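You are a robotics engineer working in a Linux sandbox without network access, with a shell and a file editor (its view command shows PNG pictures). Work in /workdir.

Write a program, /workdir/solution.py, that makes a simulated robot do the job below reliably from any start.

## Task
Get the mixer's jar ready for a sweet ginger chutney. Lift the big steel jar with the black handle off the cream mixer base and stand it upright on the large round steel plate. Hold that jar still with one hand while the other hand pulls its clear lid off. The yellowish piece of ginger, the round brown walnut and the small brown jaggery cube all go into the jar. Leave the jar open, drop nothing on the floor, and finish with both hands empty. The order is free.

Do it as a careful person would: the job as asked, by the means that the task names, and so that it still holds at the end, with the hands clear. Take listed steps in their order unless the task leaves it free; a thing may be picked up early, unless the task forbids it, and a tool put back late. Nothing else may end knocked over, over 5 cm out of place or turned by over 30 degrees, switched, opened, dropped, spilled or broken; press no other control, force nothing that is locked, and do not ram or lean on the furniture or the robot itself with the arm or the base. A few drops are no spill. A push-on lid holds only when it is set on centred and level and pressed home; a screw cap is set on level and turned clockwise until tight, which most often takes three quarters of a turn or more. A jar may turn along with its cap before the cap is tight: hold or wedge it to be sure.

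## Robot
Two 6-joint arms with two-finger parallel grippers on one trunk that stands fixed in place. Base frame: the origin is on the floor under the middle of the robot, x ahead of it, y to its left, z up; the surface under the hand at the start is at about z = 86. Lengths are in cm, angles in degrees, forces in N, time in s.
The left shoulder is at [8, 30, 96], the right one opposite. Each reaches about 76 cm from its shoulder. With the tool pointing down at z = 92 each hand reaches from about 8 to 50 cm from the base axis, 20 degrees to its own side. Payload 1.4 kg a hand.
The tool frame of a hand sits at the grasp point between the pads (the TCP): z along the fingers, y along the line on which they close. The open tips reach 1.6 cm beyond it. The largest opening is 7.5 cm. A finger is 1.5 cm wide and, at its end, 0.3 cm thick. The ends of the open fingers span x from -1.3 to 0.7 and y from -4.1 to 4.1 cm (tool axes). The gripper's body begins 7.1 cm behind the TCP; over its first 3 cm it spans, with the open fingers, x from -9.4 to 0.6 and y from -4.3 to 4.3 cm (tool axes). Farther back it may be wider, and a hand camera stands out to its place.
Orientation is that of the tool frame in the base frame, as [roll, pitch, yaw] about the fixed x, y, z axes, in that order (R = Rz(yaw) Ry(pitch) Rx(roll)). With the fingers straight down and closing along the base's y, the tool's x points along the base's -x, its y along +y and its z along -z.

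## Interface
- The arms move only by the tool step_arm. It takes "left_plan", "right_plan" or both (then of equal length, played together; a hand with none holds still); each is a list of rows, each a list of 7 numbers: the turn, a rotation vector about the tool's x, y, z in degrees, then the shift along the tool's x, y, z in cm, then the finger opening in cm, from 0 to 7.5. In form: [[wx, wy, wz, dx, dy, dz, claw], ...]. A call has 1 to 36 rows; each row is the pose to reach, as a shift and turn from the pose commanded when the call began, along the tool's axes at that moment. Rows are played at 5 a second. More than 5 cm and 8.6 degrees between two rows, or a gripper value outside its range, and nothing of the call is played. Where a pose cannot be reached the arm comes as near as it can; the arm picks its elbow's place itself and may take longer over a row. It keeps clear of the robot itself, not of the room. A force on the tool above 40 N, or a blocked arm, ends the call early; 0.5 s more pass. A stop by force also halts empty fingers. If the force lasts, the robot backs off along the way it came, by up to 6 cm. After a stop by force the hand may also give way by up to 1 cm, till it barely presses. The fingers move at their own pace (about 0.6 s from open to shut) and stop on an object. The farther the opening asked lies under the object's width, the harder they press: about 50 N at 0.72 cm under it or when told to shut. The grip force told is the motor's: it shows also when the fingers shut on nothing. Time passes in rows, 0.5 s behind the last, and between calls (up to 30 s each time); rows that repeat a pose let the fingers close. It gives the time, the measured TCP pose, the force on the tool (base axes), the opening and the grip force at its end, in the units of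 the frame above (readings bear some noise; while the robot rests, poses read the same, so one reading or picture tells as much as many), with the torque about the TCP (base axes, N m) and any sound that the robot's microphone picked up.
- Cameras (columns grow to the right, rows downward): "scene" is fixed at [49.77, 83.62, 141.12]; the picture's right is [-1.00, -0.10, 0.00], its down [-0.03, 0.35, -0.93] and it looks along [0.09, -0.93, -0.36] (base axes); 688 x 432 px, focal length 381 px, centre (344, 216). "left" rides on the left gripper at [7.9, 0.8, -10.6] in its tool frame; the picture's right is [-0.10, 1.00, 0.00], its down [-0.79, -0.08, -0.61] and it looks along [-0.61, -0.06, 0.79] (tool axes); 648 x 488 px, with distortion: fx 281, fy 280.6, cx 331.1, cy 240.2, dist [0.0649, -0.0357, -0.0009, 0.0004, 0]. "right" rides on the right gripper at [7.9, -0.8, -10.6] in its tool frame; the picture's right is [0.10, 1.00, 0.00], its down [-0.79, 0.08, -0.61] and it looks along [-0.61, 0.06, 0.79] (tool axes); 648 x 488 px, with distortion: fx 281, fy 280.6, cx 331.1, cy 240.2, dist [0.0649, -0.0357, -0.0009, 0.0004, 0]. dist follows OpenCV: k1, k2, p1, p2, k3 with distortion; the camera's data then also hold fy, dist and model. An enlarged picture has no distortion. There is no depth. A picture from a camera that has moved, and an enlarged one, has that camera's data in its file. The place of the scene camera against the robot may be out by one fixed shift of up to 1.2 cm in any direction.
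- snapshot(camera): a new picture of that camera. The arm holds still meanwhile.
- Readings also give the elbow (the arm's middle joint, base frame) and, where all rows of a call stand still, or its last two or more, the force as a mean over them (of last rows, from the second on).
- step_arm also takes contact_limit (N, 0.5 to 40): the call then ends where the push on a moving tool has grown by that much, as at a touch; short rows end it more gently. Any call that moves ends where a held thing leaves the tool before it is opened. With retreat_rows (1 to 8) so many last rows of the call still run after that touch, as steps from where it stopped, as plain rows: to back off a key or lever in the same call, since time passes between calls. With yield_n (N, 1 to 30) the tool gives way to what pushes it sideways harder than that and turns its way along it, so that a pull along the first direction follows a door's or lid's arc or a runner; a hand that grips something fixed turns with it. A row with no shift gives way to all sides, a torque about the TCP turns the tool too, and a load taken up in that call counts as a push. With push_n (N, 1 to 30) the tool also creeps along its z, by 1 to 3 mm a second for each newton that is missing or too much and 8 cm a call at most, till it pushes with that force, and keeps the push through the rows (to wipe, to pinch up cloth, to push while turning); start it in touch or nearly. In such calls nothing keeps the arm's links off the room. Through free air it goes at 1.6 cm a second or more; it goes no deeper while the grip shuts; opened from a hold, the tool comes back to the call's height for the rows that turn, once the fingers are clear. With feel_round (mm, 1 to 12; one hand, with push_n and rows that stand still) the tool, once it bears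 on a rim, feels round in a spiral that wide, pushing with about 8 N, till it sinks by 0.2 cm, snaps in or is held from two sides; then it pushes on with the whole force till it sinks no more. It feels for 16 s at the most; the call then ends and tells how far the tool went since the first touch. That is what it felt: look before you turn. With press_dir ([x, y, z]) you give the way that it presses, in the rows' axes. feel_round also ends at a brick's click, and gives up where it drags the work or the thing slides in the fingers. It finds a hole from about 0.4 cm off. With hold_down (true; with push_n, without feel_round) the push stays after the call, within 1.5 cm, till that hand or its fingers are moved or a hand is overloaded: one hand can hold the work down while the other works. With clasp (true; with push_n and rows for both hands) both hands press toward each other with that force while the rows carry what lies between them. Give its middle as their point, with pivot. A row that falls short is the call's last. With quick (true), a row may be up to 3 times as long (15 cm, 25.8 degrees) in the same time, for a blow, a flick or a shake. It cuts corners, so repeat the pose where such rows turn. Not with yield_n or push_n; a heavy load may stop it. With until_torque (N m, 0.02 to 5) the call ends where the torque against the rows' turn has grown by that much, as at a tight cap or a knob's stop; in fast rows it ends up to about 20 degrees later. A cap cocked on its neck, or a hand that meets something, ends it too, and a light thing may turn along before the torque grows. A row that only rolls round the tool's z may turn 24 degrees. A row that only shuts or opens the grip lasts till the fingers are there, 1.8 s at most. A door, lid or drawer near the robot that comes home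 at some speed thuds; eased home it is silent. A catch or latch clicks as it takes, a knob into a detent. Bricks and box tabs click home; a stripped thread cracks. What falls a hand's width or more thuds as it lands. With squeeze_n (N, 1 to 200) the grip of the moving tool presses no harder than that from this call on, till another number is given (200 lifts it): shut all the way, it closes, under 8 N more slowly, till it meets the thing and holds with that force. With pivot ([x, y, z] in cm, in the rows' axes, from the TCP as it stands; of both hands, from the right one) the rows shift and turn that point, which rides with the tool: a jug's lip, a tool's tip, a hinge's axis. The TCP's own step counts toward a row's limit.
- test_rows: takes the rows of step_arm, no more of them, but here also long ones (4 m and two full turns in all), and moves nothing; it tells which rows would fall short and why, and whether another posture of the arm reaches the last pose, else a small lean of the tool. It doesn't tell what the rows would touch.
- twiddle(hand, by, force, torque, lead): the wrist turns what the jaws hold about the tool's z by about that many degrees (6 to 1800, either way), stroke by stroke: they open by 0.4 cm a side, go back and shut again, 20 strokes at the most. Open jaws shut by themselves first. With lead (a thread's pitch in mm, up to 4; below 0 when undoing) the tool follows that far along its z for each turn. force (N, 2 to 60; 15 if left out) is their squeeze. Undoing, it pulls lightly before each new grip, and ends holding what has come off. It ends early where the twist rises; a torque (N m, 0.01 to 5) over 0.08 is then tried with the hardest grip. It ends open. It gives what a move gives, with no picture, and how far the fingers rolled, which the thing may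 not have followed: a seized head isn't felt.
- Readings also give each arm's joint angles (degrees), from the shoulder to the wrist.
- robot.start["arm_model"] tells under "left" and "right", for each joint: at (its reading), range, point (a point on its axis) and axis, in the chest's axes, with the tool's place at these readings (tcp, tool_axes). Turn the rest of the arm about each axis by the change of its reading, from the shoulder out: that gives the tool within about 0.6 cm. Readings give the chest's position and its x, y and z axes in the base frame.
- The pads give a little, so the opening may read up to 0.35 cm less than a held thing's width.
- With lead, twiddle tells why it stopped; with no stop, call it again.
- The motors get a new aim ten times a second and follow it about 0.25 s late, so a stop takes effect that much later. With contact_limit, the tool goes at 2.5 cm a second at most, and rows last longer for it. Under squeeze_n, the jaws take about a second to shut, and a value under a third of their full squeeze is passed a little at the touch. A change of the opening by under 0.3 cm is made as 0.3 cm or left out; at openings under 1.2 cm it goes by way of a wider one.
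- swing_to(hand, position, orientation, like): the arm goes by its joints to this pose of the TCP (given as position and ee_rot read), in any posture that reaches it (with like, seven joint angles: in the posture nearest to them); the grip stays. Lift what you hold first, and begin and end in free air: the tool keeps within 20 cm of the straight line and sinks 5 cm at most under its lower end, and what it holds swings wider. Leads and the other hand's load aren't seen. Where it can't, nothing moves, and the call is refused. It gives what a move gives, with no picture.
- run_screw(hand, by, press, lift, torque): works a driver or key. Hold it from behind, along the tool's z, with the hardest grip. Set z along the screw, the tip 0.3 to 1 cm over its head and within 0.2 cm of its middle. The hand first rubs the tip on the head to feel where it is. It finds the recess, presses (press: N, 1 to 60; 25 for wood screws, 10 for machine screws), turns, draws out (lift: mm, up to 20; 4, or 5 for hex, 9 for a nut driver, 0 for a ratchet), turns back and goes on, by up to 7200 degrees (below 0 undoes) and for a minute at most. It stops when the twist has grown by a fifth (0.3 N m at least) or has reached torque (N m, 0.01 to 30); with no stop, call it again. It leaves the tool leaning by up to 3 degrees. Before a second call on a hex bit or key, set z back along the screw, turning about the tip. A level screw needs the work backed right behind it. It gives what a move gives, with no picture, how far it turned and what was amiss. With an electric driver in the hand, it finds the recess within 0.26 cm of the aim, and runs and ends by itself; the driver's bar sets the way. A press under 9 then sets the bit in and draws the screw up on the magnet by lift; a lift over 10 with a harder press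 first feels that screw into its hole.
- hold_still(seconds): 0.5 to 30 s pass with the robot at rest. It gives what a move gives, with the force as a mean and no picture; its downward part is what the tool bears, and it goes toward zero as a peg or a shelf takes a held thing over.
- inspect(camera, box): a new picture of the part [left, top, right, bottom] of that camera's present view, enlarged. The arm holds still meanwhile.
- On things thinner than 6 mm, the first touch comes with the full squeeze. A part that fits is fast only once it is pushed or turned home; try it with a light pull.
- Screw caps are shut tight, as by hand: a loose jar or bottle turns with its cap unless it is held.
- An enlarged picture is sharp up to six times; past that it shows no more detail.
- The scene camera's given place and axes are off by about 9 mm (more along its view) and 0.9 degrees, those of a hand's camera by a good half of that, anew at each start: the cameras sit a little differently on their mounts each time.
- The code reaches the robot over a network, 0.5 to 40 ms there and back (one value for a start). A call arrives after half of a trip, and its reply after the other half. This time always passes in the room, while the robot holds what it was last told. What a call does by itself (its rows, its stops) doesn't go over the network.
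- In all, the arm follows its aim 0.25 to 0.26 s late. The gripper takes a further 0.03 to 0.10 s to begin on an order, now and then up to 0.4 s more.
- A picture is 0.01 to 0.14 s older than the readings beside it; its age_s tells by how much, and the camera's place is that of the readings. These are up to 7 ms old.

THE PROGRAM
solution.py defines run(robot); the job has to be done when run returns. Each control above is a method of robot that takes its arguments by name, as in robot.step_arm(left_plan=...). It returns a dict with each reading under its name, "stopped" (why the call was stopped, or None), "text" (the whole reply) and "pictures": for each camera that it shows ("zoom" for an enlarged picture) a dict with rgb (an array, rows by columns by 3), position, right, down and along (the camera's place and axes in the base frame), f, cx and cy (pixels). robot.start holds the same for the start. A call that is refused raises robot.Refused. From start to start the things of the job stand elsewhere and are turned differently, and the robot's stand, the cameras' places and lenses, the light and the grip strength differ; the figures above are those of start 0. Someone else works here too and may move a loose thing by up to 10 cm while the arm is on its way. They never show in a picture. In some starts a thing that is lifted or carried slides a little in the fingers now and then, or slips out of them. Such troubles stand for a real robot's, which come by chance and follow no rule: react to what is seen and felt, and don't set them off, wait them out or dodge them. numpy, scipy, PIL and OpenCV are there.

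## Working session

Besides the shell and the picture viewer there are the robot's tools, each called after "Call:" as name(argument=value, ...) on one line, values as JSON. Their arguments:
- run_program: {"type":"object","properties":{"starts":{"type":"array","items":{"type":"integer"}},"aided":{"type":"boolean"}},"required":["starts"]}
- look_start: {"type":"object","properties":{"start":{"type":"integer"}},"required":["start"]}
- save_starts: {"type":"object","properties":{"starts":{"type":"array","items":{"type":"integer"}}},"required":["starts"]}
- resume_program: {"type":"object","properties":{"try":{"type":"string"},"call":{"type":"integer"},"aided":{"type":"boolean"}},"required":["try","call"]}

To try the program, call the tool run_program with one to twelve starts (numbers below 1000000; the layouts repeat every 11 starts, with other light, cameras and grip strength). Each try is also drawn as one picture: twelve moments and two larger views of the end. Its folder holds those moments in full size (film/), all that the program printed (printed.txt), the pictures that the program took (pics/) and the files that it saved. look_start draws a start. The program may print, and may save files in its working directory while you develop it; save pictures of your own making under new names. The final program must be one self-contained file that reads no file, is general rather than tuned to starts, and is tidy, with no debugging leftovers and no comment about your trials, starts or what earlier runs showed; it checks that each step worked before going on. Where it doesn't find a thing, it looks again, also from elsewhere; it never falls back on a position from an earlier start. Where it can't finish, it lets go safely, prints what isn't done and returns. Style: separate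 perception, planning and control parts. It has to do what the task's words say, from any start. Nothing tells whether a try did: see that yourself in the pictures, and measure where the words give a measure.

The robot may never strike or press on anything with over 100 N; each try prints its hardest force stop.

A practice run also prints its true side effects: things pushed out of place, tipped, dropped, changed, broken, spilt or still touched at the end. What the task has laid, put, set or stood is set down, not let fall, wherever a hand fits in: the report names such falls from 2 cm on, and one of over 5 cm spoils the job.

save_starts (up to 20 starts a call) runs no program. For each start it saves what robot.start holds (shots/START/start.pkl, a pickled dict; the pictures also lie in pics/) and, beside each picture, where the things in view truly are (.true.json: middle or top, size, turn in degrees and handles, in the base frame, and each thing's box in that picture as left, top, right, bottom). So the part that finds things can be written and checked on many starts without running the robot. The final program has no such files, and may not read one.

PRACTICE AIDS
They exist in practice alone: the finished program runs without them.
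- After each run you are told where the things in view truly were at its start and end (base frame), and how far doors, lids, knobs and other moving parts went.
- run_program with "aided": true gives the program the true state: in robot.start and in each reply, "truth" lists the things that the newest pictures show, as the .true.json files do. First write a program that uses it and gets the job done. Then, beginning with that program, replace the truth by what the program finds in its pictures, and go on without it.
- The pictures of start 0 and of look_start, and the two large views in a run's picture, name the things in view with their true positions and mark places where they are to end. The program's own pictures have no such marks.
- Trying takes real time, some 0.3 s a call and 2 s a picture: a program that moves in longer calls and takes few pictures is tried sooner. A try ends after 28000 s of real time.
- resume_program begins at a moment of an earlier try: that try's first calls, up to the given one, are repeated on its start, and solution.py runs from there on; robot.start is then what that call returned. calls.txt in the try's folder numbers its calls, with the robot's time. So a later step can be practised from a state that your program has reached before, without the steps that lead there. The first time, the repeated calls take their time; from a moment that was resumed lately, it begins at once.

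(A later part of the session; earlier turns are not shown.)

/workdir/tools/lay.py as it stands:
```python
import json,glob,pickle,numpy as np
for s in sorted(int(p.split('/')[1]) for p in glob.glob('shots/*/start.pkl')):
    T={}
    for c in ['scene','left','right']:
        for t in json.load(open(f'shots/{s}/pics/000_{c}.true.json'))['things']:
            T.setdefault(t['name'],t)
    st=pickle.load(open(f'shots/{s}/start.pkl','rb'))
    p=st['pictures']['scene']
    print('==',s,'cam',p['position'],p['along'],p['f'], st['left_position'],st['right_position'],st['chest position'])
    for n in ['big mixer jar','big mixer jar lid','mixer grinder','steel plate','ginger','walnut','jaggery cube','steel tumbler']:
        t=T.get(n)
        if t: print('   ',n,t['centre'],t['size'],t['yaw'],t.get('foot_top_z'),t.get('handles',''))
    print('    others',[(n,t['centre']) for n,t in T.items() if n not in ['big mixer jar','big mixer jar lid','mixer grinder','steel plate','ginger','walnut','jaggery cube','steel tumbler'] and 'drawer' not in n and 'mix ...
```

View /workdir/v/m0.png

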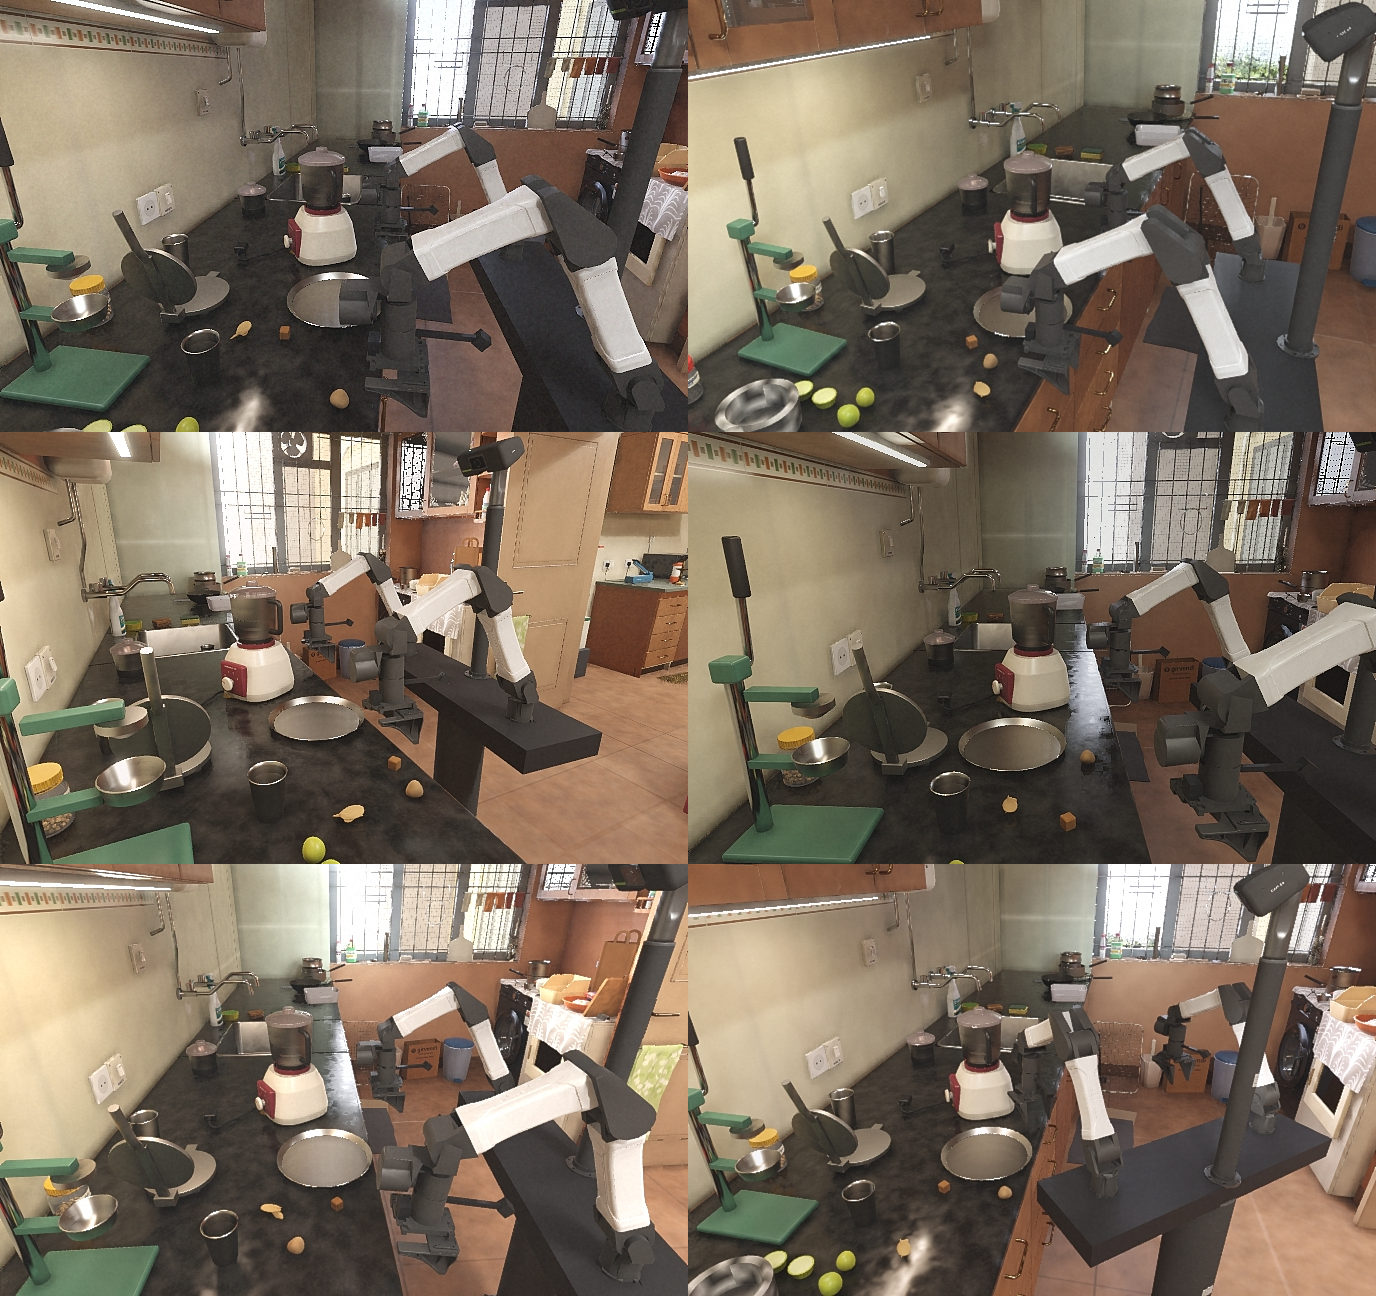

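View /workdir/v/m1.png

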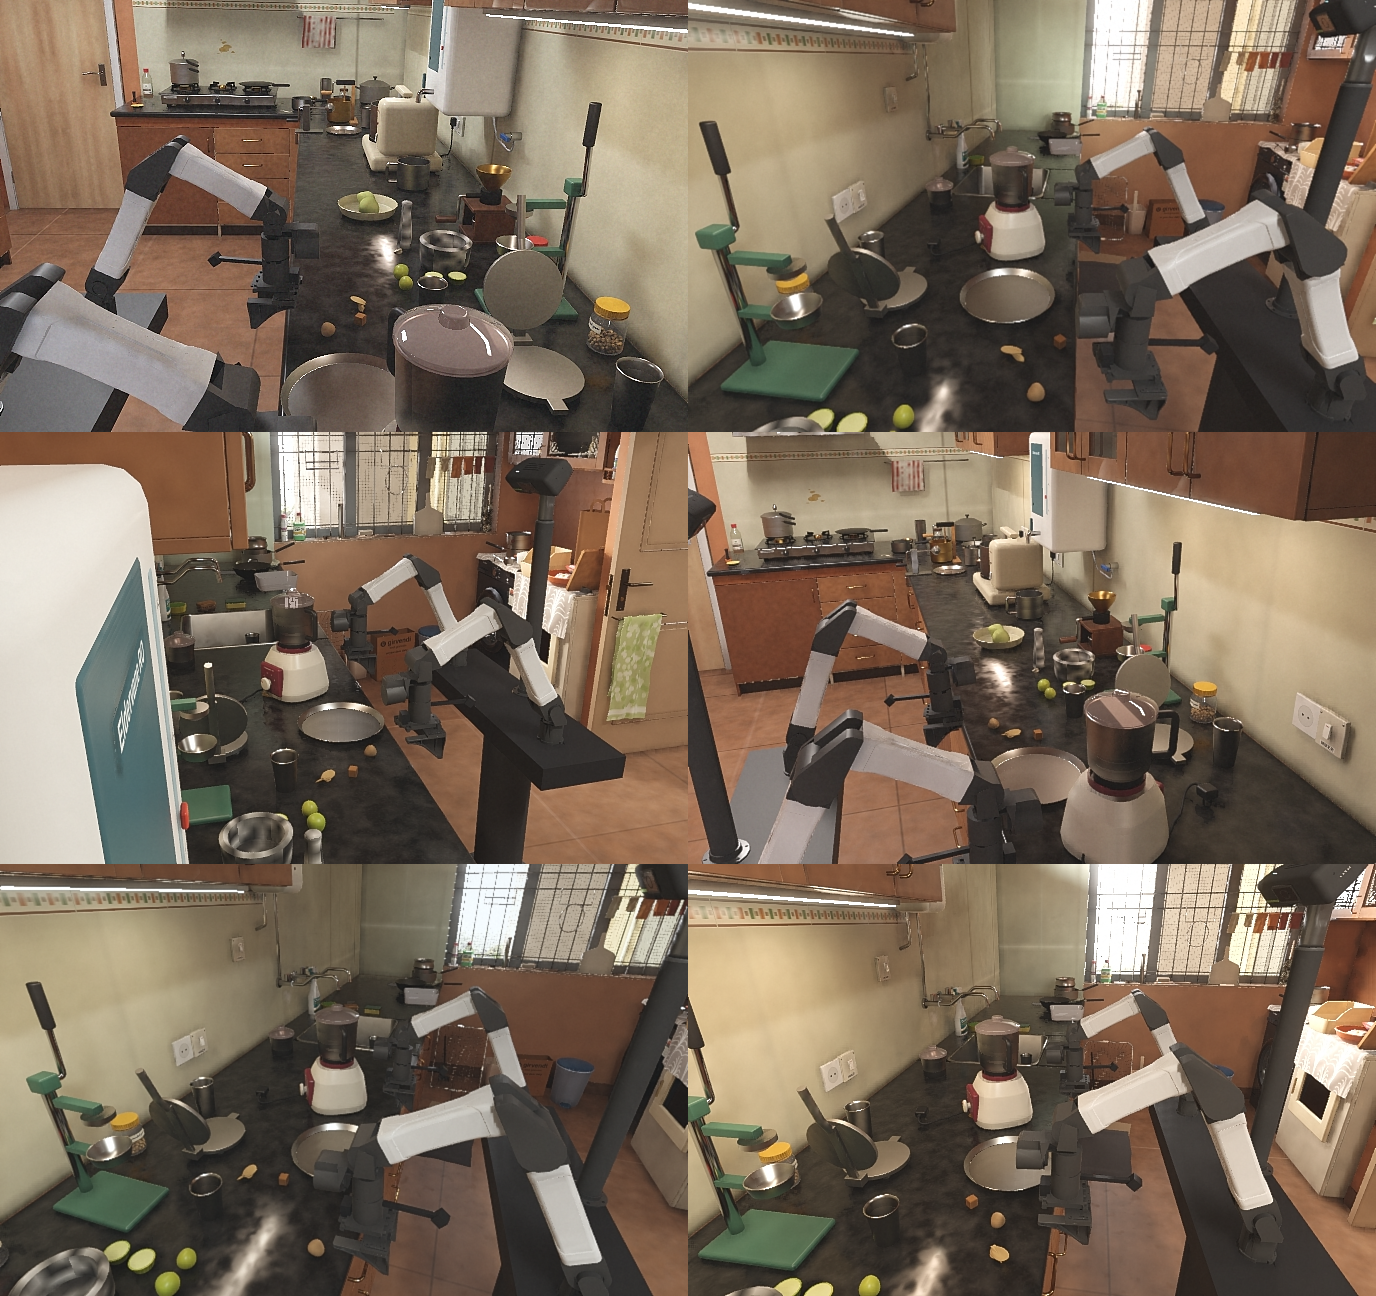

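Call:
look_start(start=21)

```text
time_s: 0.0
left_position: [39.31, 29.72, 89.13]
left_ee_rot: [-179.6, -0.9, 179.5]
left_ft_force: [-0.5, 0.0, 0.5]
left_moment: [-0.01, -0.01, -0.02]
left_finger_gap: 7.51
left_grasp_force: 0.0
left_joint angles: [0.3, 26.4, 0.0, 92.4, 62.1, 89.6, -0.2]
left_elbow: [19.7, 29.89, 119.6]
right_position: [39.68, -29.72, 88.37]
right_ee_rot: [179.6, 0.0, -179.5]
right_ft_force: [-0.2, 1.2, 0.4]
right_moment: [-0.03, -0.03, 0.0]
right_finger_gap: 7.51
right_grasp_force: 0.0
right_joint angles: [0.3, 26.8, 0.0, 93.4, 59.8, 89.6, -0.2]
right_elbow: [19.9, -29.9, 119.6]
chest position: [-0.01, -0.01, 96.0]
chest axes: [[1.0, 0.0, 0.0], [0.0, 1.0, 0.0], [0.0, 0.0, 1.0]]
pictures: runs/002_start21/pics/000_scene.png, runs/002_start21/pics/000_right.png, runs/002_start21/pics/000_left.png
```

Call:
look_start(start=17)

```text
time_s: 0.0
left_position: [39.82, 30.23, 88.63]
left_ee_rot: [179.6, 0.4, 179.8]
left_ft_force: [-0.2, 0.3, 0.5]
left_moment: [0.01, 0.01, -0.03]
left_finger_gap: 7.5
left_grasp_force: 0.1
left_joint angles: [-0.2, 26.5, 0.0, 93.2, 59.9, 90.3, -0.3]
left_elbow: [19.8, 30.02, 119.6]
right_position: [39.82, -29.89, 88.42]
right_ee_rot: [179.9, 0.3, -179.5]
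right_ft_force: [-0.7, 0.5, 0.4]
right_moment: [0.0, -0.04, 0.02]
right_finger_gap: 7.5
right_grasp_force: 0.1
right_joint angles: [0.2, 26.8, 0.0, 93.3, 59.6, 89.9, -0.3]
right_elbow: [19.89, -30.0, 119.6]
chest position: [-0.0, 0.01, 96.0]
chest axes: [[1.0, 0.0, 0.0], [0.0, 1.0, 0.0], [0.0, 0.0, 1.0]]
pictures: runs/003_start17/pics/000_scene.png, runs/003_start17/pics/000_right.png, runs/003_start17/pics/000_left.png
```

```bash
cd /workdir; cat > solution.py <<'E'
import numpy as np
def run(robot):
    T={t['name']:t for t in robot.start['truth']} if isinstance(robot.start.get('truth'),list) else None
    print(type(robot.start.get('truth')))
    print(robot.start.get('truth'))
    print([a for a in dir(robot)])
    p=robot.start['pictures']['scene']
    def box(c,r):
        d=np.array(c)-p['position']; z=d@p['along']
        u=p['cx']+p['f']*(d@p['right'])/z; v=p['cy']+p['f']*(d@p['down'])/z; s=p['f']*r/z
        return [int(max(0,u-s*1.3)),int(max(0,v-s)),int(min(688,u+s*1.3)),int(min(432,v+s))]
    if T is None:
        T={t['name']:t for t in robot.start['truth']['things']}
    c=T['big mixer jar']['centre']
    r=robot.inspect(camera='scene',box=box(c,16))
    print(r['text']); print({k:(v if k!='rgb' else v.shape) for k,v in r['pictures']['zoom'].items()})
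    c=T['jaggery cube']['centre']
    r=robot.inspect(camera='scene',box=box(c,16))
E
```

```text
(no output)
```

View /workdir/runs/002_start21/pics/000_scene.png

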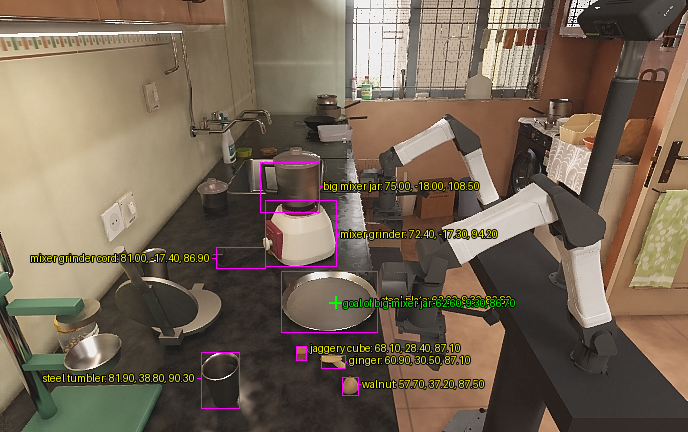

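View /workdir/runs/003_start17/pics/000_scene.png

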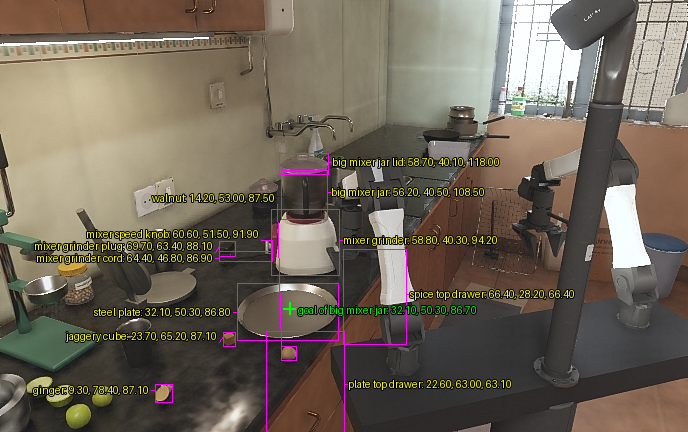

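```bash
cd /workdir; cat solution.py; ls runs
```

```text
import numpy as np
def run(robot):
    T={t['name']:t for t in robot.start['truth']} if isinstance(robot.start.get('truth'),list) else None
    print(type(robot.start.get('truth')))
    print(robot.start.get('truth'))
    print([a for a in dir(robot)])
    p=robot.start['pictures']['scene']
    def box(c,r):
        d=np.array(c)-p['position']; z=d@p['along']
        u=p['cx']+p['f']*(d@p['right'])/z; v=p['cy']+p['f']*(d@p['down'])/z; s=p['f']*r/z
        return [int(max(0,u-s*1.3)),int(max(0,v-s)),int(min(688,u+s*1.3)),int(min(432,v+s))]
    if T is None:
        T={t['name']:t for t in robot.start['truth']['things']}
    c=T['big mixer jar']['centre']
    r=robot.inspect(camera='scene',box=box(c,16))
    print(r['text']); print({k:(v if k!='rgb' else v.shape) for k,v in r['pictures']['zoom'].items()})
    c=T['jaggery cube']['centre']
    r=robot.inspect(camera='scene',box=box(c,16))
002_start21
003_start17
```

Call:
run_program(starts=[10,7,0], aided=true)

```text
start 10: the program ran to its end; ended at 0 s after 2 calls; force stops 0; side effects: none; picture: runs/004_start10/film.png
truly, at the start (base frame, cm): big mixer jar middle [75.0, -18.0, 108.5], turned -9.0 degrees; steel plate middle [62.6, 9.3, 86.8], turned -179.0 degrees; ginger middle [60.9, 30.5, 87.1], turned -8.0 degrees; walnut middle [57.7, 37.2, 87.5], turned -62.0 degrees; jaggery cube middle [68.1, 28.4, 87.1], turned -86.0 degrees; mixer grinder middle [72.4, -17.3, 94.2], turned 121.0 degrees; spice top drawer middle [68.2, -31.0, 66.4], slid to 0.0 (shut 0.0, open 40.0); plate top drawer middle [66.1, 24.9, 63.1], slid to 0.0 (shut 0.0, open 40.0); mixer grinder cord middle [81.0, -17.4, 86.9]; steel tumbler middle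 [81.9, 38.8, 90.3], turned -179.0 degrees; lime middle [78.1, 51.2, 87.8], turned -56.0 degrees
truly, at the end (base frame, cm): big mixer jar middle [75.0, -18.0, 108.5], turned -9.0 degrees; steel plate middle [62.6, 9.3, 86.8], turned -179.0 degrees; ginger middle [60.9, 30.5, 87.1], turned -8.0 degrees; walnut middle [57.7, 37.2, 87.5], turned -62.0 degrees; jaggery cube middle [68.1, 28.4, 87.1], turned -86.0 degrees; mixer grinder middle [72.4, -17.3, 94.2], turned 121.0 degrees; spice top drawer middle [68.2, -31.0, 66.4], slid to 0.0 (shut 0.0, open 40.0); plate top drawer middle [66.1, 24.9, 63.1], slid to 0.0 (shut 0.0, open 40.0); mixer grinder cord middle [81.0, -17.4, 86.9]; steel tumbler middle [81.9, 38.8, 90.3], turned -179.0 degrees; lime middle [78.1, 51.2, 87.8], turned -56.0 degrees
truly, parts that move: spice top drawer slides from 0 (shut) to 400 (open) mm: 0 at the start, 0 to 0 on the way, 0 at the end; plate top drawer slides from 0 (shut) to 400 (open) mm: 0 at the start, 0 to 0 on the way, 0 at the end
<class 'list'>
[{'name': 'big mixer jar', 'centre': [75.0, -18.0, 108.5], 'size': [18.3, 13.2, 15.0], 'yaw': -9.0, 'tilt': 0, 'foot_top_z': [101.0, 116.0], 'handles': [[83.0, -19.2, 110.4]]}, {'name': 'steel plate', 'centre': [62.6, 9.3, 86.8], 'size': [25.0, 23.8, 1.6], 'yaw': -179.0, 'tilt': 0, 'foot_top_z': [86.0, 87.6]}, {'name': 'ginger', 'centre': [60.9, 30.5, 87.1], 'size': [6.8, 3.2, 2.3], 'yaw': -8.0, 'tilt': 0, 'foot_top_z': [86.0, 88.3]}, {'name': 'walnut', 'centre': [57.7, 37.2, 87.5], 'size': [3.2, 3.6, 3.0], 'yaw': -62.0, 'tilt': 0, 'foot_top_z': [86.0, 89.0]}, {'name': 'jaggery cube', 'centre': [68.1, 28.4, 87.1], 'size': [2.6, 2.2, 2.2], 'yaw': -86.0, 'tilt': 0, 'foot_top_z': [86.0, 88.2]}, {'name': 'mixer grinder', 'centre':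 [72.4, -17.3, 94.2], 'size': [19.6, 20.0, 16.4], 'yaw': 121.0, 'tilt': 0, 'foot_top_z': [86.0, 102.4]}, {'name': 'spice top drawer', 'centre': [68.2, -31.0, 66.4], 'handles': [[50.2, -31.5, 69.0]], 'moves': 'slides', 'axis': [-1.0, -0.02, 0.0], 'now': 0.0, 'shut_open': [0.0, 40.0]}, {'name': 'plate top drawer', 'centre': [66.1, 24.9, 63.1], 'handles': [[48.8, 24.5, 66.3]], 'moves': 'slides', 'axis': [-1.0, -0.02, 0.0], 'now': 0.0, 'shut_open': [0.0, 40.0]}, {'name': 'mixer grinder cord', 'centre': [81.0, -17.4, 86.9], 'corners': [[64.5, -24.8, 86.9], [96.8, -7.5, 88.8], [96.0, -5.7, 88.2], [63.6, -23.0, 88.6]], 'top_z': 89.0}, {'name': 'steel tumbler', 'centre': [81.9, 38.8, 90.3], 'size': [6.8, 6.5, 8.5], 'yaw': -179.0, 'tilt': 0, 'foot_top_z': [86.0, 94.5]}, {'name': 'lime', 'centre': [78.1, 51.2, 87.8], 'size': [3.5, 3.5, 3.6], 'yaw': -56.0, 'tilt': 0, 'foot_top_z': [86.0, 89.6]}]
['Refused', '__class__', '__copy__', '__deepcopy__', '__delattr__', '__dict__', '__dir__', '__doc__', '__eq__', '__firstlineno__', '__format__', '__ge__', '__getattr__', '__getattribute__', '__getstate__', '__gt__', '__hash__', '__init__', '__init_subclass__', '__le__', '__lt__', '__module__', '__ne__', '__new__', '__reduce__', '__reduce_ex__', '__repr__', '__setattr__', '__sizeof__', '__static_attributes__', '__str__', '__subclasshook__', '__weakref__', '_answer', '_n', 'start']
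2.60 times; it has an f, cx and cy of its own
{'position': array([  33.1 , -110.12,  166.18]), 'right': array([ 0.9669, -0.2552,  0.    ]), 'down': array([-0.0918, -0.3477, -0.9331]), 'along': array([ 0.2381,  0.9022, -0.3596]), 'f': 1544.4, 'cx': 113.7, 'cy': -26.0, 'age_s': 0.113, 'rgb': (432, 688, 3)}

start 7: the program ran to its end; ended at 0 s after 2 calls; force stops 0; side effects: none; picture: runs/004_start7/film.png
truly, at the start (base frame, cm): big mixer jar middle [67.7, -20.9, 108.5], turned 122.0 degrees; steel plate middle [59.3, 3.6, 86.8], turned -178.0 degrees; ginger middle [62.8, 36.6, 87.1], turned 121.0 degrees; walnut middle [55.4, 25.0, 87.5], turned -11.0 degrees; jaggery cube middle [62.4, 29.6, 87.1], turned 147.0 degrees; mixer grinder middle [69.2, -23.0, 94.2], turned 122.0 degrees; spice top drawer middle [65.0, -36.7, 66.4], slid to 0.0 (shut 0.0, open 40.0); plate top drawer middle [62.7, 19.2, 63.1], slid to 0.0 (shut 0.0, open 40.0); lime middle [74.6, 45.6, 87.8], turned -55.0 degrees; mixer grinder cord middle [77.8, -23.0, 86.9]; steel tumbler middle [78.5, 33.2, 90.3], turned -178.0 degrees; lime middle [74.0, 51.1, 88.0], turned -43.0 degrees; big mixer jar lid middle [69.0, -23.1, 118.0], turned 122.0 degrees
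truly, at the end (base frame, cm): big mixer jar middle [67.7, -20.9, 108.5], turned 122.0 degrees; steel plate middle [59.3, 3.6, 86.8], turned -178.0 degrees; ginger middle [62.8, 36.6, 87.1], turned 121.0 degrees; walnut middle [55.4, 25.0, 87.5], turned -11.0 degrees; jaggery cube middle [62.4, 29.6, 87.1], turned 147.0 degrees; mixer grinder middle [69.2, -23.0, 94.2], turned 122.0 degrees; spice top drawer middle [65.0, -36.7, 66.4], slid to 0.0 (shut 0.0, open 40.0); plate top drawer middle [62.7, 19.2, 63.1], slid to 0.0 (shut 0.0, open 40.0); lime middle [74.6, 45.6, 87.8], turned -55.0 degrees; mixer grinder cord middle [77.8, -23.0, 86.9]; steel tumbler middle [78.5, 33.2, 90.3], turned -178.0 degrees; lime middle [74.0, 51.1, 88.0], turned -43.0 degrees; big mixer jar lid middle [69.0, -23.1, 118.0], turned 122.0 degrees
truly, parts that move: spice top drawer slides from 0 (shut) to 400 (open) mm: 0 at the start, 0 to 0 on the way, 0 at the end; plate top drawer slides from 0 (shut) to 400 (open) mm: 0 at the start, 0 to 0 on the way, 0 at the end
ate', 'centre': [59.3, 3.6, 86.8], 'size': [25.0, 23.8, 1.6], 'yaw': -178.0, 'tilt': 0, 'foot_top_z': [86.0, 87.6]}, {'name': 'ginger', 'centre': [62.8, 36.6, 87.1], 'size': [6.8, 3.2, 2.3], 'yaw': 121.0, 'tilt': 0, 'foot_top_z': [86.0, 88.3]}, {'name': 'walnut', 'centre': [55.4, 25.0, 87.5], 'size': [3.2, 3.6, 3.0], 'yaw': -11.0, 'tilt': 0, 'foot_top_z': [86.0, 89.0]}, {'name': 'jaggery cube', 'centre': [62.4, 29.6, 87.1], 'size': [2.6, 2.2, 2.2], 'yaw': 147.0, 'tilt': 0, 'foot_top_z': [86.0, 88.2]}, {'name': 'mixer grinder', 'centre': [69.2, -23.0, 94.2], 'size': [19.6, 20.0, 16.4], 'yaw': 122.0, 'tilt': 0, 'foot_top_z': [86.0, 102.4]}, {'name': 'spice top drawer', 'centre': [65.0, -36.7, 66.4], 'handles': [[47.0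, -37.2, 69.0]], 'moves': 'slides', 'axis': [-1.0, -0.03, 0.0], 'now': 0.0, 'shut_open': [0.0, 40.0]}, {'name': 'plate top drawer', 'centre': [62.7, 19.2, 63.1], 'handles': [[45.5, 18.8, 66.3]], 'moves': 'slides', 'axis': [-1.0, -0.03, 0.0], 'now': 0.0, 'shut_open': [0.0, 40.0]}, {'name': 'lime', 'centre': [74.6, 45.6, 87.8], 'size': [3.5, 3.5, 3.6], 'yaw': -55.0, 'tilt': 0, 'foot_top_z': [86.0, 89.6]}, {'name': 'mixer grinder cord', 'centre': [77.8, -23.0, 86.9], 'corners': [[61.3, -30.5, 86.9], [93.5, -13.1, 88.8], [92.7, -11.3, 88.2], [60.4, -28.7, 88.6]], 'top_z': 89.0}, {'name': 'steel tumbler', 'centre': [78.5, 33.2, 90.3], 'size': [6.8, 6.5, 8.5], 'yaw': -178.0, 'tilt': 0, 'foot_top_z': [86.0, 94.5]}, {'name': 'lime', 'centre': [74.0, 51.1, 88.0], 'size': [4.0, 4.0, 4.1], 'yaw': -43.0, 'tilt': 0, 'foot_top_z': [86.0, 90.1]}, {'name': 'big mixer jar lid', 'centre': [69.0, -23.1, 118.0], 'size': [13.8, 13.8, 4.0], 'yaw': 122.0, 'tilt': 0, 'foot_top_z': [116.0, 120.0]}]
['Refused', '__class__', '__copy__', '__deepcopy__', '__delattr__', '__dict__', '__dir__', '__doc__', '__eq__', '__firstlineno__', '__format__', '__ge__', '__getattr__', '__getattribute__', '__getstate__', '__gt__', '__hash__', '__init__', '__init_subclass__', '__le__', '__lt__', '__module__', '__ne__', '__new__', '__reduce__', '__reduce_ex__', '__repr__', '__setattr__', '__sizeof__', '__static_attributes__', '__str__', '__subclasshook__', '__weakref__', '_answer', '_n', 'start']
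2.09 times; it has an f, cx and cy of its own
{'position': array([ 54.37, -79.68, 153.23]), 'right': array([ 0.9994, -0.0356,  0.    ]), 'down': array([-0.0132, -0.371 , -0.9285]), 'along': array([ 0.0331,  0.928 , -0.3712]), 'f': 1185.8, 'cx': 158.9, 'cy': -19.7, 'age_s': 0.11, 'rgb': (432, 688, 3)}

start 0: the program ran to its end; ended at 0 s after 2 calls; force stops 0; side effects: none; picture: runs/004_start0/film.png
truly, at the start (base frame, cm): big mixer jar middle [63.9, -25.5, 108.5], turned 116.0 degrees; steel plate middle [57.9, -0.2, 86.8], turned 176.0 degrees; ginger middle [77.3, 14.8, 87.1], turned -114.0 degrees; walnut middle [54.1, 31.6, 87.5], turned 63.0 degrees; jaggery cube middle [67.8, 14.4, 87.1], turned -87.0 degrees; mixer grinder middle [65.2, -27.7, 94.2], turned 116.0 degrees; spice top drawer middle [59.7, -40.9, 66.4], slid to 0.0 (shut 0.0, open 40.0); mixer grinder cord middle [73.7, -28.5, 86.9]; mixer speed knob middle [75.4, -22.7, 91.9], turned to -60.0 degrees (shut -60.0, open 60.0); plate top drawer middle [62.8, 15.0, 63.1], slid to 0.0 (shut 0.0, open 40.0); big mixer jar lid middle [65.0, -27.8, 118.0], turned 116.0 degrees; lime middle [77.3, 40.1, 87.8], turned -61.0 degrees; steel tumbler middle [79.9, 27.3, 90.3], turned 176.0 degrees; lime middle [77.2, 45.6, 88.0], turned -49.0 degrees; spice third drawer middle [59.7, -40.9, 49.8], slid to 0.0 (shut 0.0, open 40.0)
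truly, at the end (base frame, cm): big mixer jar middle [63.9, -25.5, 108.5], turned 116.0 degrees; steel plate middle [57.9, -0.2, 86.8], turned 176.0 degrees; ginger middle [77.3, 14.8, 87.1], turned -114.0 degrees; walnut middle [54.1, 31.6, 87.5], turned 63.0 degrees; jaggery cube middle [67.8, 14.4, 87.1], turned -87.0 degrees; mixer grinder middle [65.2, -27.7, 94.2], turned 116.0 degrees; spice top drawer middle [59.7, -40.9, 66.4], slid to 0.0 (shut 0.0, open 40.0); mixer grinder cord middle [73.7, -28.5, 86.9]; mixer speed knob middle [75.4, -22.7, 91.9], turned to -60.0 degrees (shut -60.0, open 60.0); plate top drawer middle [62.8, 15.0, 63.1], slid to 0.0 (shut 0.0, open 40.0); big mixer jar lid middle [65.0, -27.8, 118.0], turned 116.0 degrees; lime middle [77.3, 40.1, 87.8], turned -61.0 degrees; steel tumbler middle [79.9, 27.3, 90.3], turned 176.0 degrees; lime middle [77.2, 45.6, 88.0], turned -49.0 degrees; spice third drawer middle [59.7, -40.9, 49.8], slid to 0.0 (shut 0.0, open 40.0)
truly, parts that move: spice top drawer slides from 0 (shut) to 400 (open) mm: 0 at the start, 0 to 0 on the way, 0 at the end; mixer speed knob turns from -60 (shut) to 60 (open) degrees: -60 at the start, -60 to -60 on the way, -60 at the end; plate top drawer slides from 0 (shut) to 400 (open) mm: 0 at the start, 0 to 0 on the way, 0 at the end; spice third drawer slides from 0 (shut) to 400 (open) mm: 0 at the start, 0 to 0 on the way, 0 at the end
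ube', 'centre': [67.8, 14.4, 87.1], 'size': [2.6, 2.2, 2.2], 'yaw': -87.0, 'tilt': 0, 'foot_top_z': [86.0, 88.2]}, {'name': 'mixer grinder', 'centre': [65.2, -27.7, 94.2], 'size': [19.6, 20.0, 16.4], 'yaw': 116.0, 'tilt': 0, 'foot_top_z': [86.0, 102.4]}, {'name': 'spice top drawer', 'centre': [59.7, -40.9, 66.4], 'handles': [[41.7, -39.7, 69.0]], 'moves': 'slides', 'axis': [-1.0, 0.07, 0.0], 'now': 0.0, 'shut_open': [0.0, 40.0]}, {'name': 'mixer grinder cord', 'centre': [73.7, -28.5, 86.9], 'corners': [[56.6, -34.4, 86.9], [90.4, -20.1, 88.8], [89.8, -18.3, 88.2], [55.9, -32.5, 88.6]], 'top_z': 89.0}, {'name': 'mixer speed knob', 'centre': [75.4, -22.7, 91.9], 'handles': [[75.7, -22.5, 91.9]], 'moves': 'turns', 'axis': [-0.9, -0.44, 0.0], 'pivot': [74.2, -23.3, 91.9], 'now': -60.0, 'shut_open': [-60.0, 60.0]}, {'name': 'plate top drawer', 'centre': [62.8, 15.0, 63.1], 'handles': [[45.6, 16.2, 66.3]], 'moves': 'slides', 'axis': [-1.0, 0.07, 0.0], 'now': 0.0, 'shut_open': [0.0, 40.0]}, {'name': 'big mixer jar lid', 'centre': [65.0, -27.8, 118.0], 'size': [13.8, 13.8, 4.0], 'yaw': 116.0, 'tilt': 0, 'foot_top_z': [116.0, 120.0]}, {'name': 'lime', 'centre': [77.3, 40.1, 87.8], 'size': [3.5, 3.5, 3.6], 'yaw': -61.0, 'tilt': 0, 'foot_top_z': [86.0, 89.6]}, {'name': 'steel tumbler', 'centre': [79.9, 27.3, 90.3], 'size': [6.8, 6.5, 8.5], 'yaw': 176.0, 'tilt': 0, 'foot_top_z': [86.0, 94.5]}, {'name': 'lime', 'centre': [77.2, 45.6, 88.0], 'size': [4.0, 4.0, 4.1], 'yaw': -49.0, 'tilt': 0, 'foot_top_z': [86.0, 90.1]}, {'name': 'spice third drawer', 'centre': [59.7, -40.9, 49.8], 'handles': [[41.7, -39.7, 52.4]], 'moves': 'slides', 'axis': [-1.0, 0.07, 0.0], 'now': 0.0, 'shut_open': [0.0, 40.0]}]
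['Refused', '__class__', '__copy__', '__deepcopy__', '__delattr__', '__dict__', '__dir__', '__doc__', '__eq__', '__firstlineno__', '__format__', '__ge__', '__getattr__', '__getattribute__', '__getstate__', '__gt__', '__hash__', '__init__', '__init_subclass__', '__le__', '__lt__', '__module__', '__ne__', '__new__', '__reduce__', '__reduce_ex__', '__repr__', '__setattr__', '__sizeof__', '__static_attributes__', '__str__', '__subclasshook__', '__weakref__', '_answer', '_n', 'start']
4.04 times; it has an f, cx and cy of its own
{'position': array([ 49.77,  83.62, 141.12]), 'right': array([-0.9953, -0.0963,  0.    ]), 'down': array([-0.0343,  0.3545, -0.9344]), 'along': array([ 0.09  , -0.9301, -0.3562]), 'f': 1536.8, 'cx': 394.5, 'cy': 335.1, 'age_s': 0.023, 'rgb': (432, 688, 3)}
```

```bash
cd /workdir; ls runs/004_start10 runs/004_start10/pics; cat runs/004_start10/calls.txt; python3 -c "
from PIL import Image
import glob
im=Image.new('RGB',(688*2,432*3))
for i,s in enumerate([10,7,0]):
    for j,f in enumerate(sorted(glob.glob(f'runs/004_start{s}/pics/*zoom*.png'))):
        im.paste(Image.open(f),(j*688,i*432))
im.save('v/a.png')
"
```

```text
runs/004_start10:
calls.txt
film
film.png
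pics
printed.txt
solution.py

runs/004_start10/pics:
000_left.json
000_left.png
000_right.json
000_right.png
000_scene.json
000_scene.png
001_zoom.json
001_zoom.png
002_zoom.json
002_zoom.png
1 0.1 s inspect
2 0.1 s inspect
```

View /workdir/v/a.png

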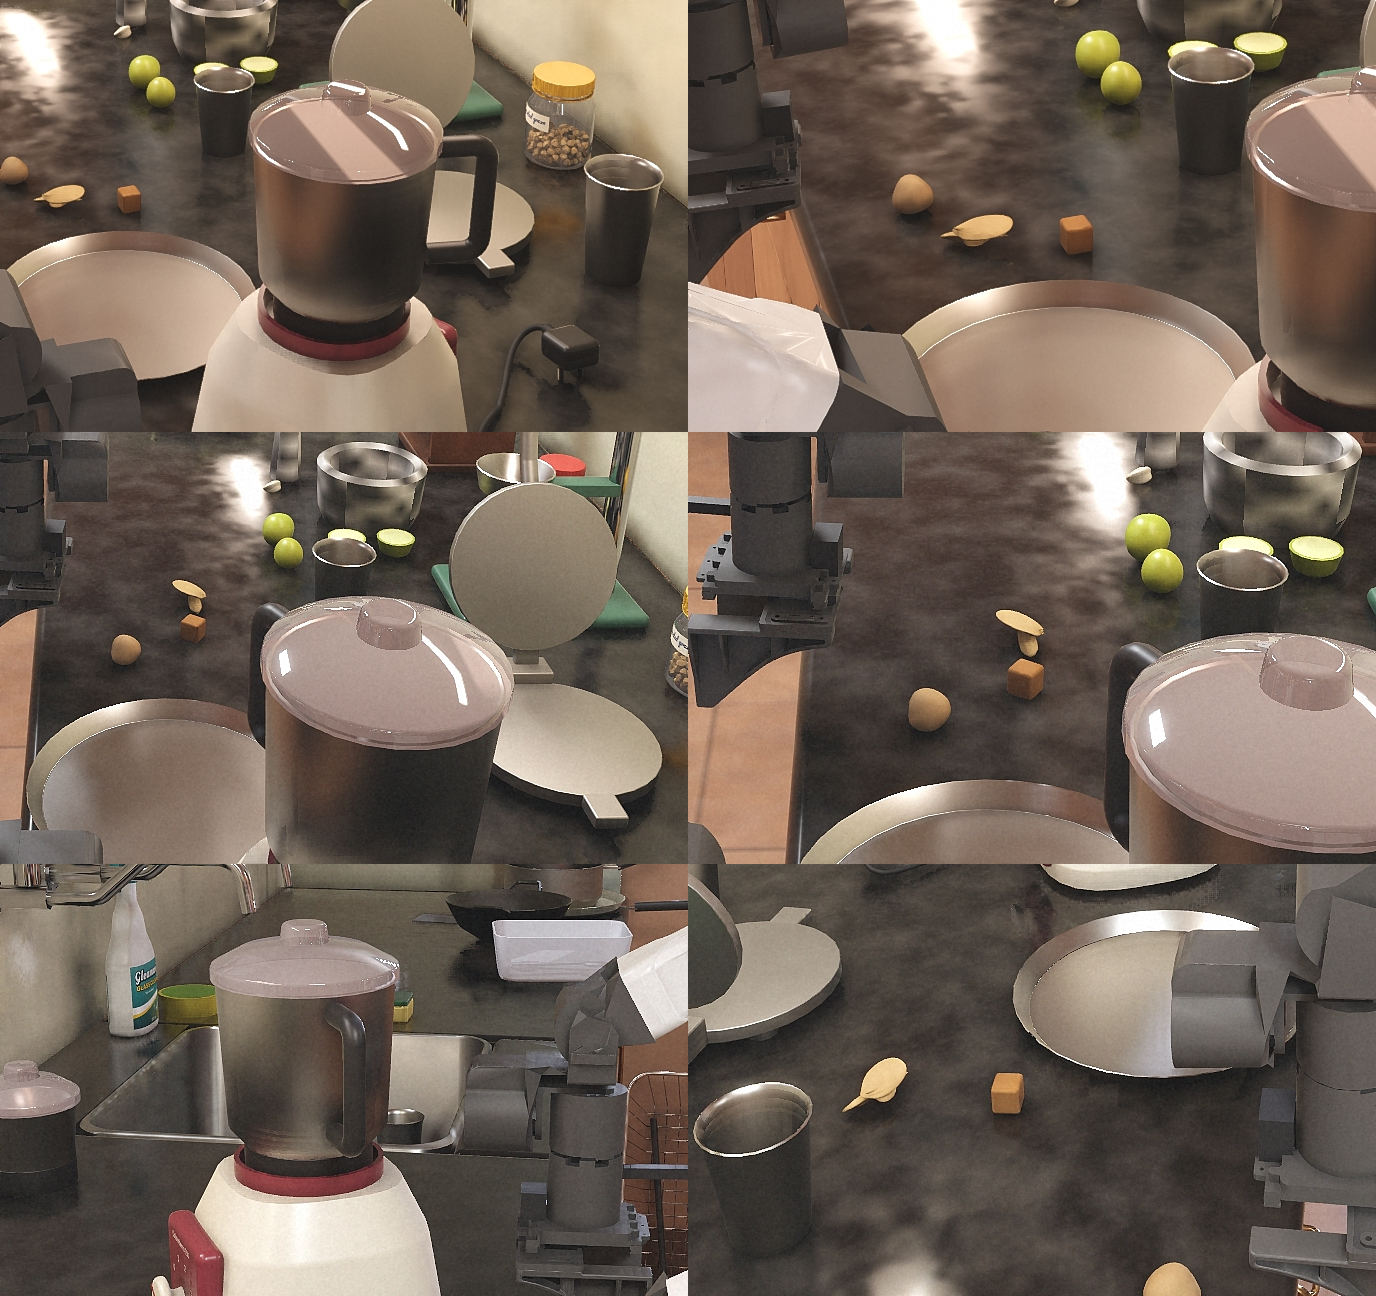

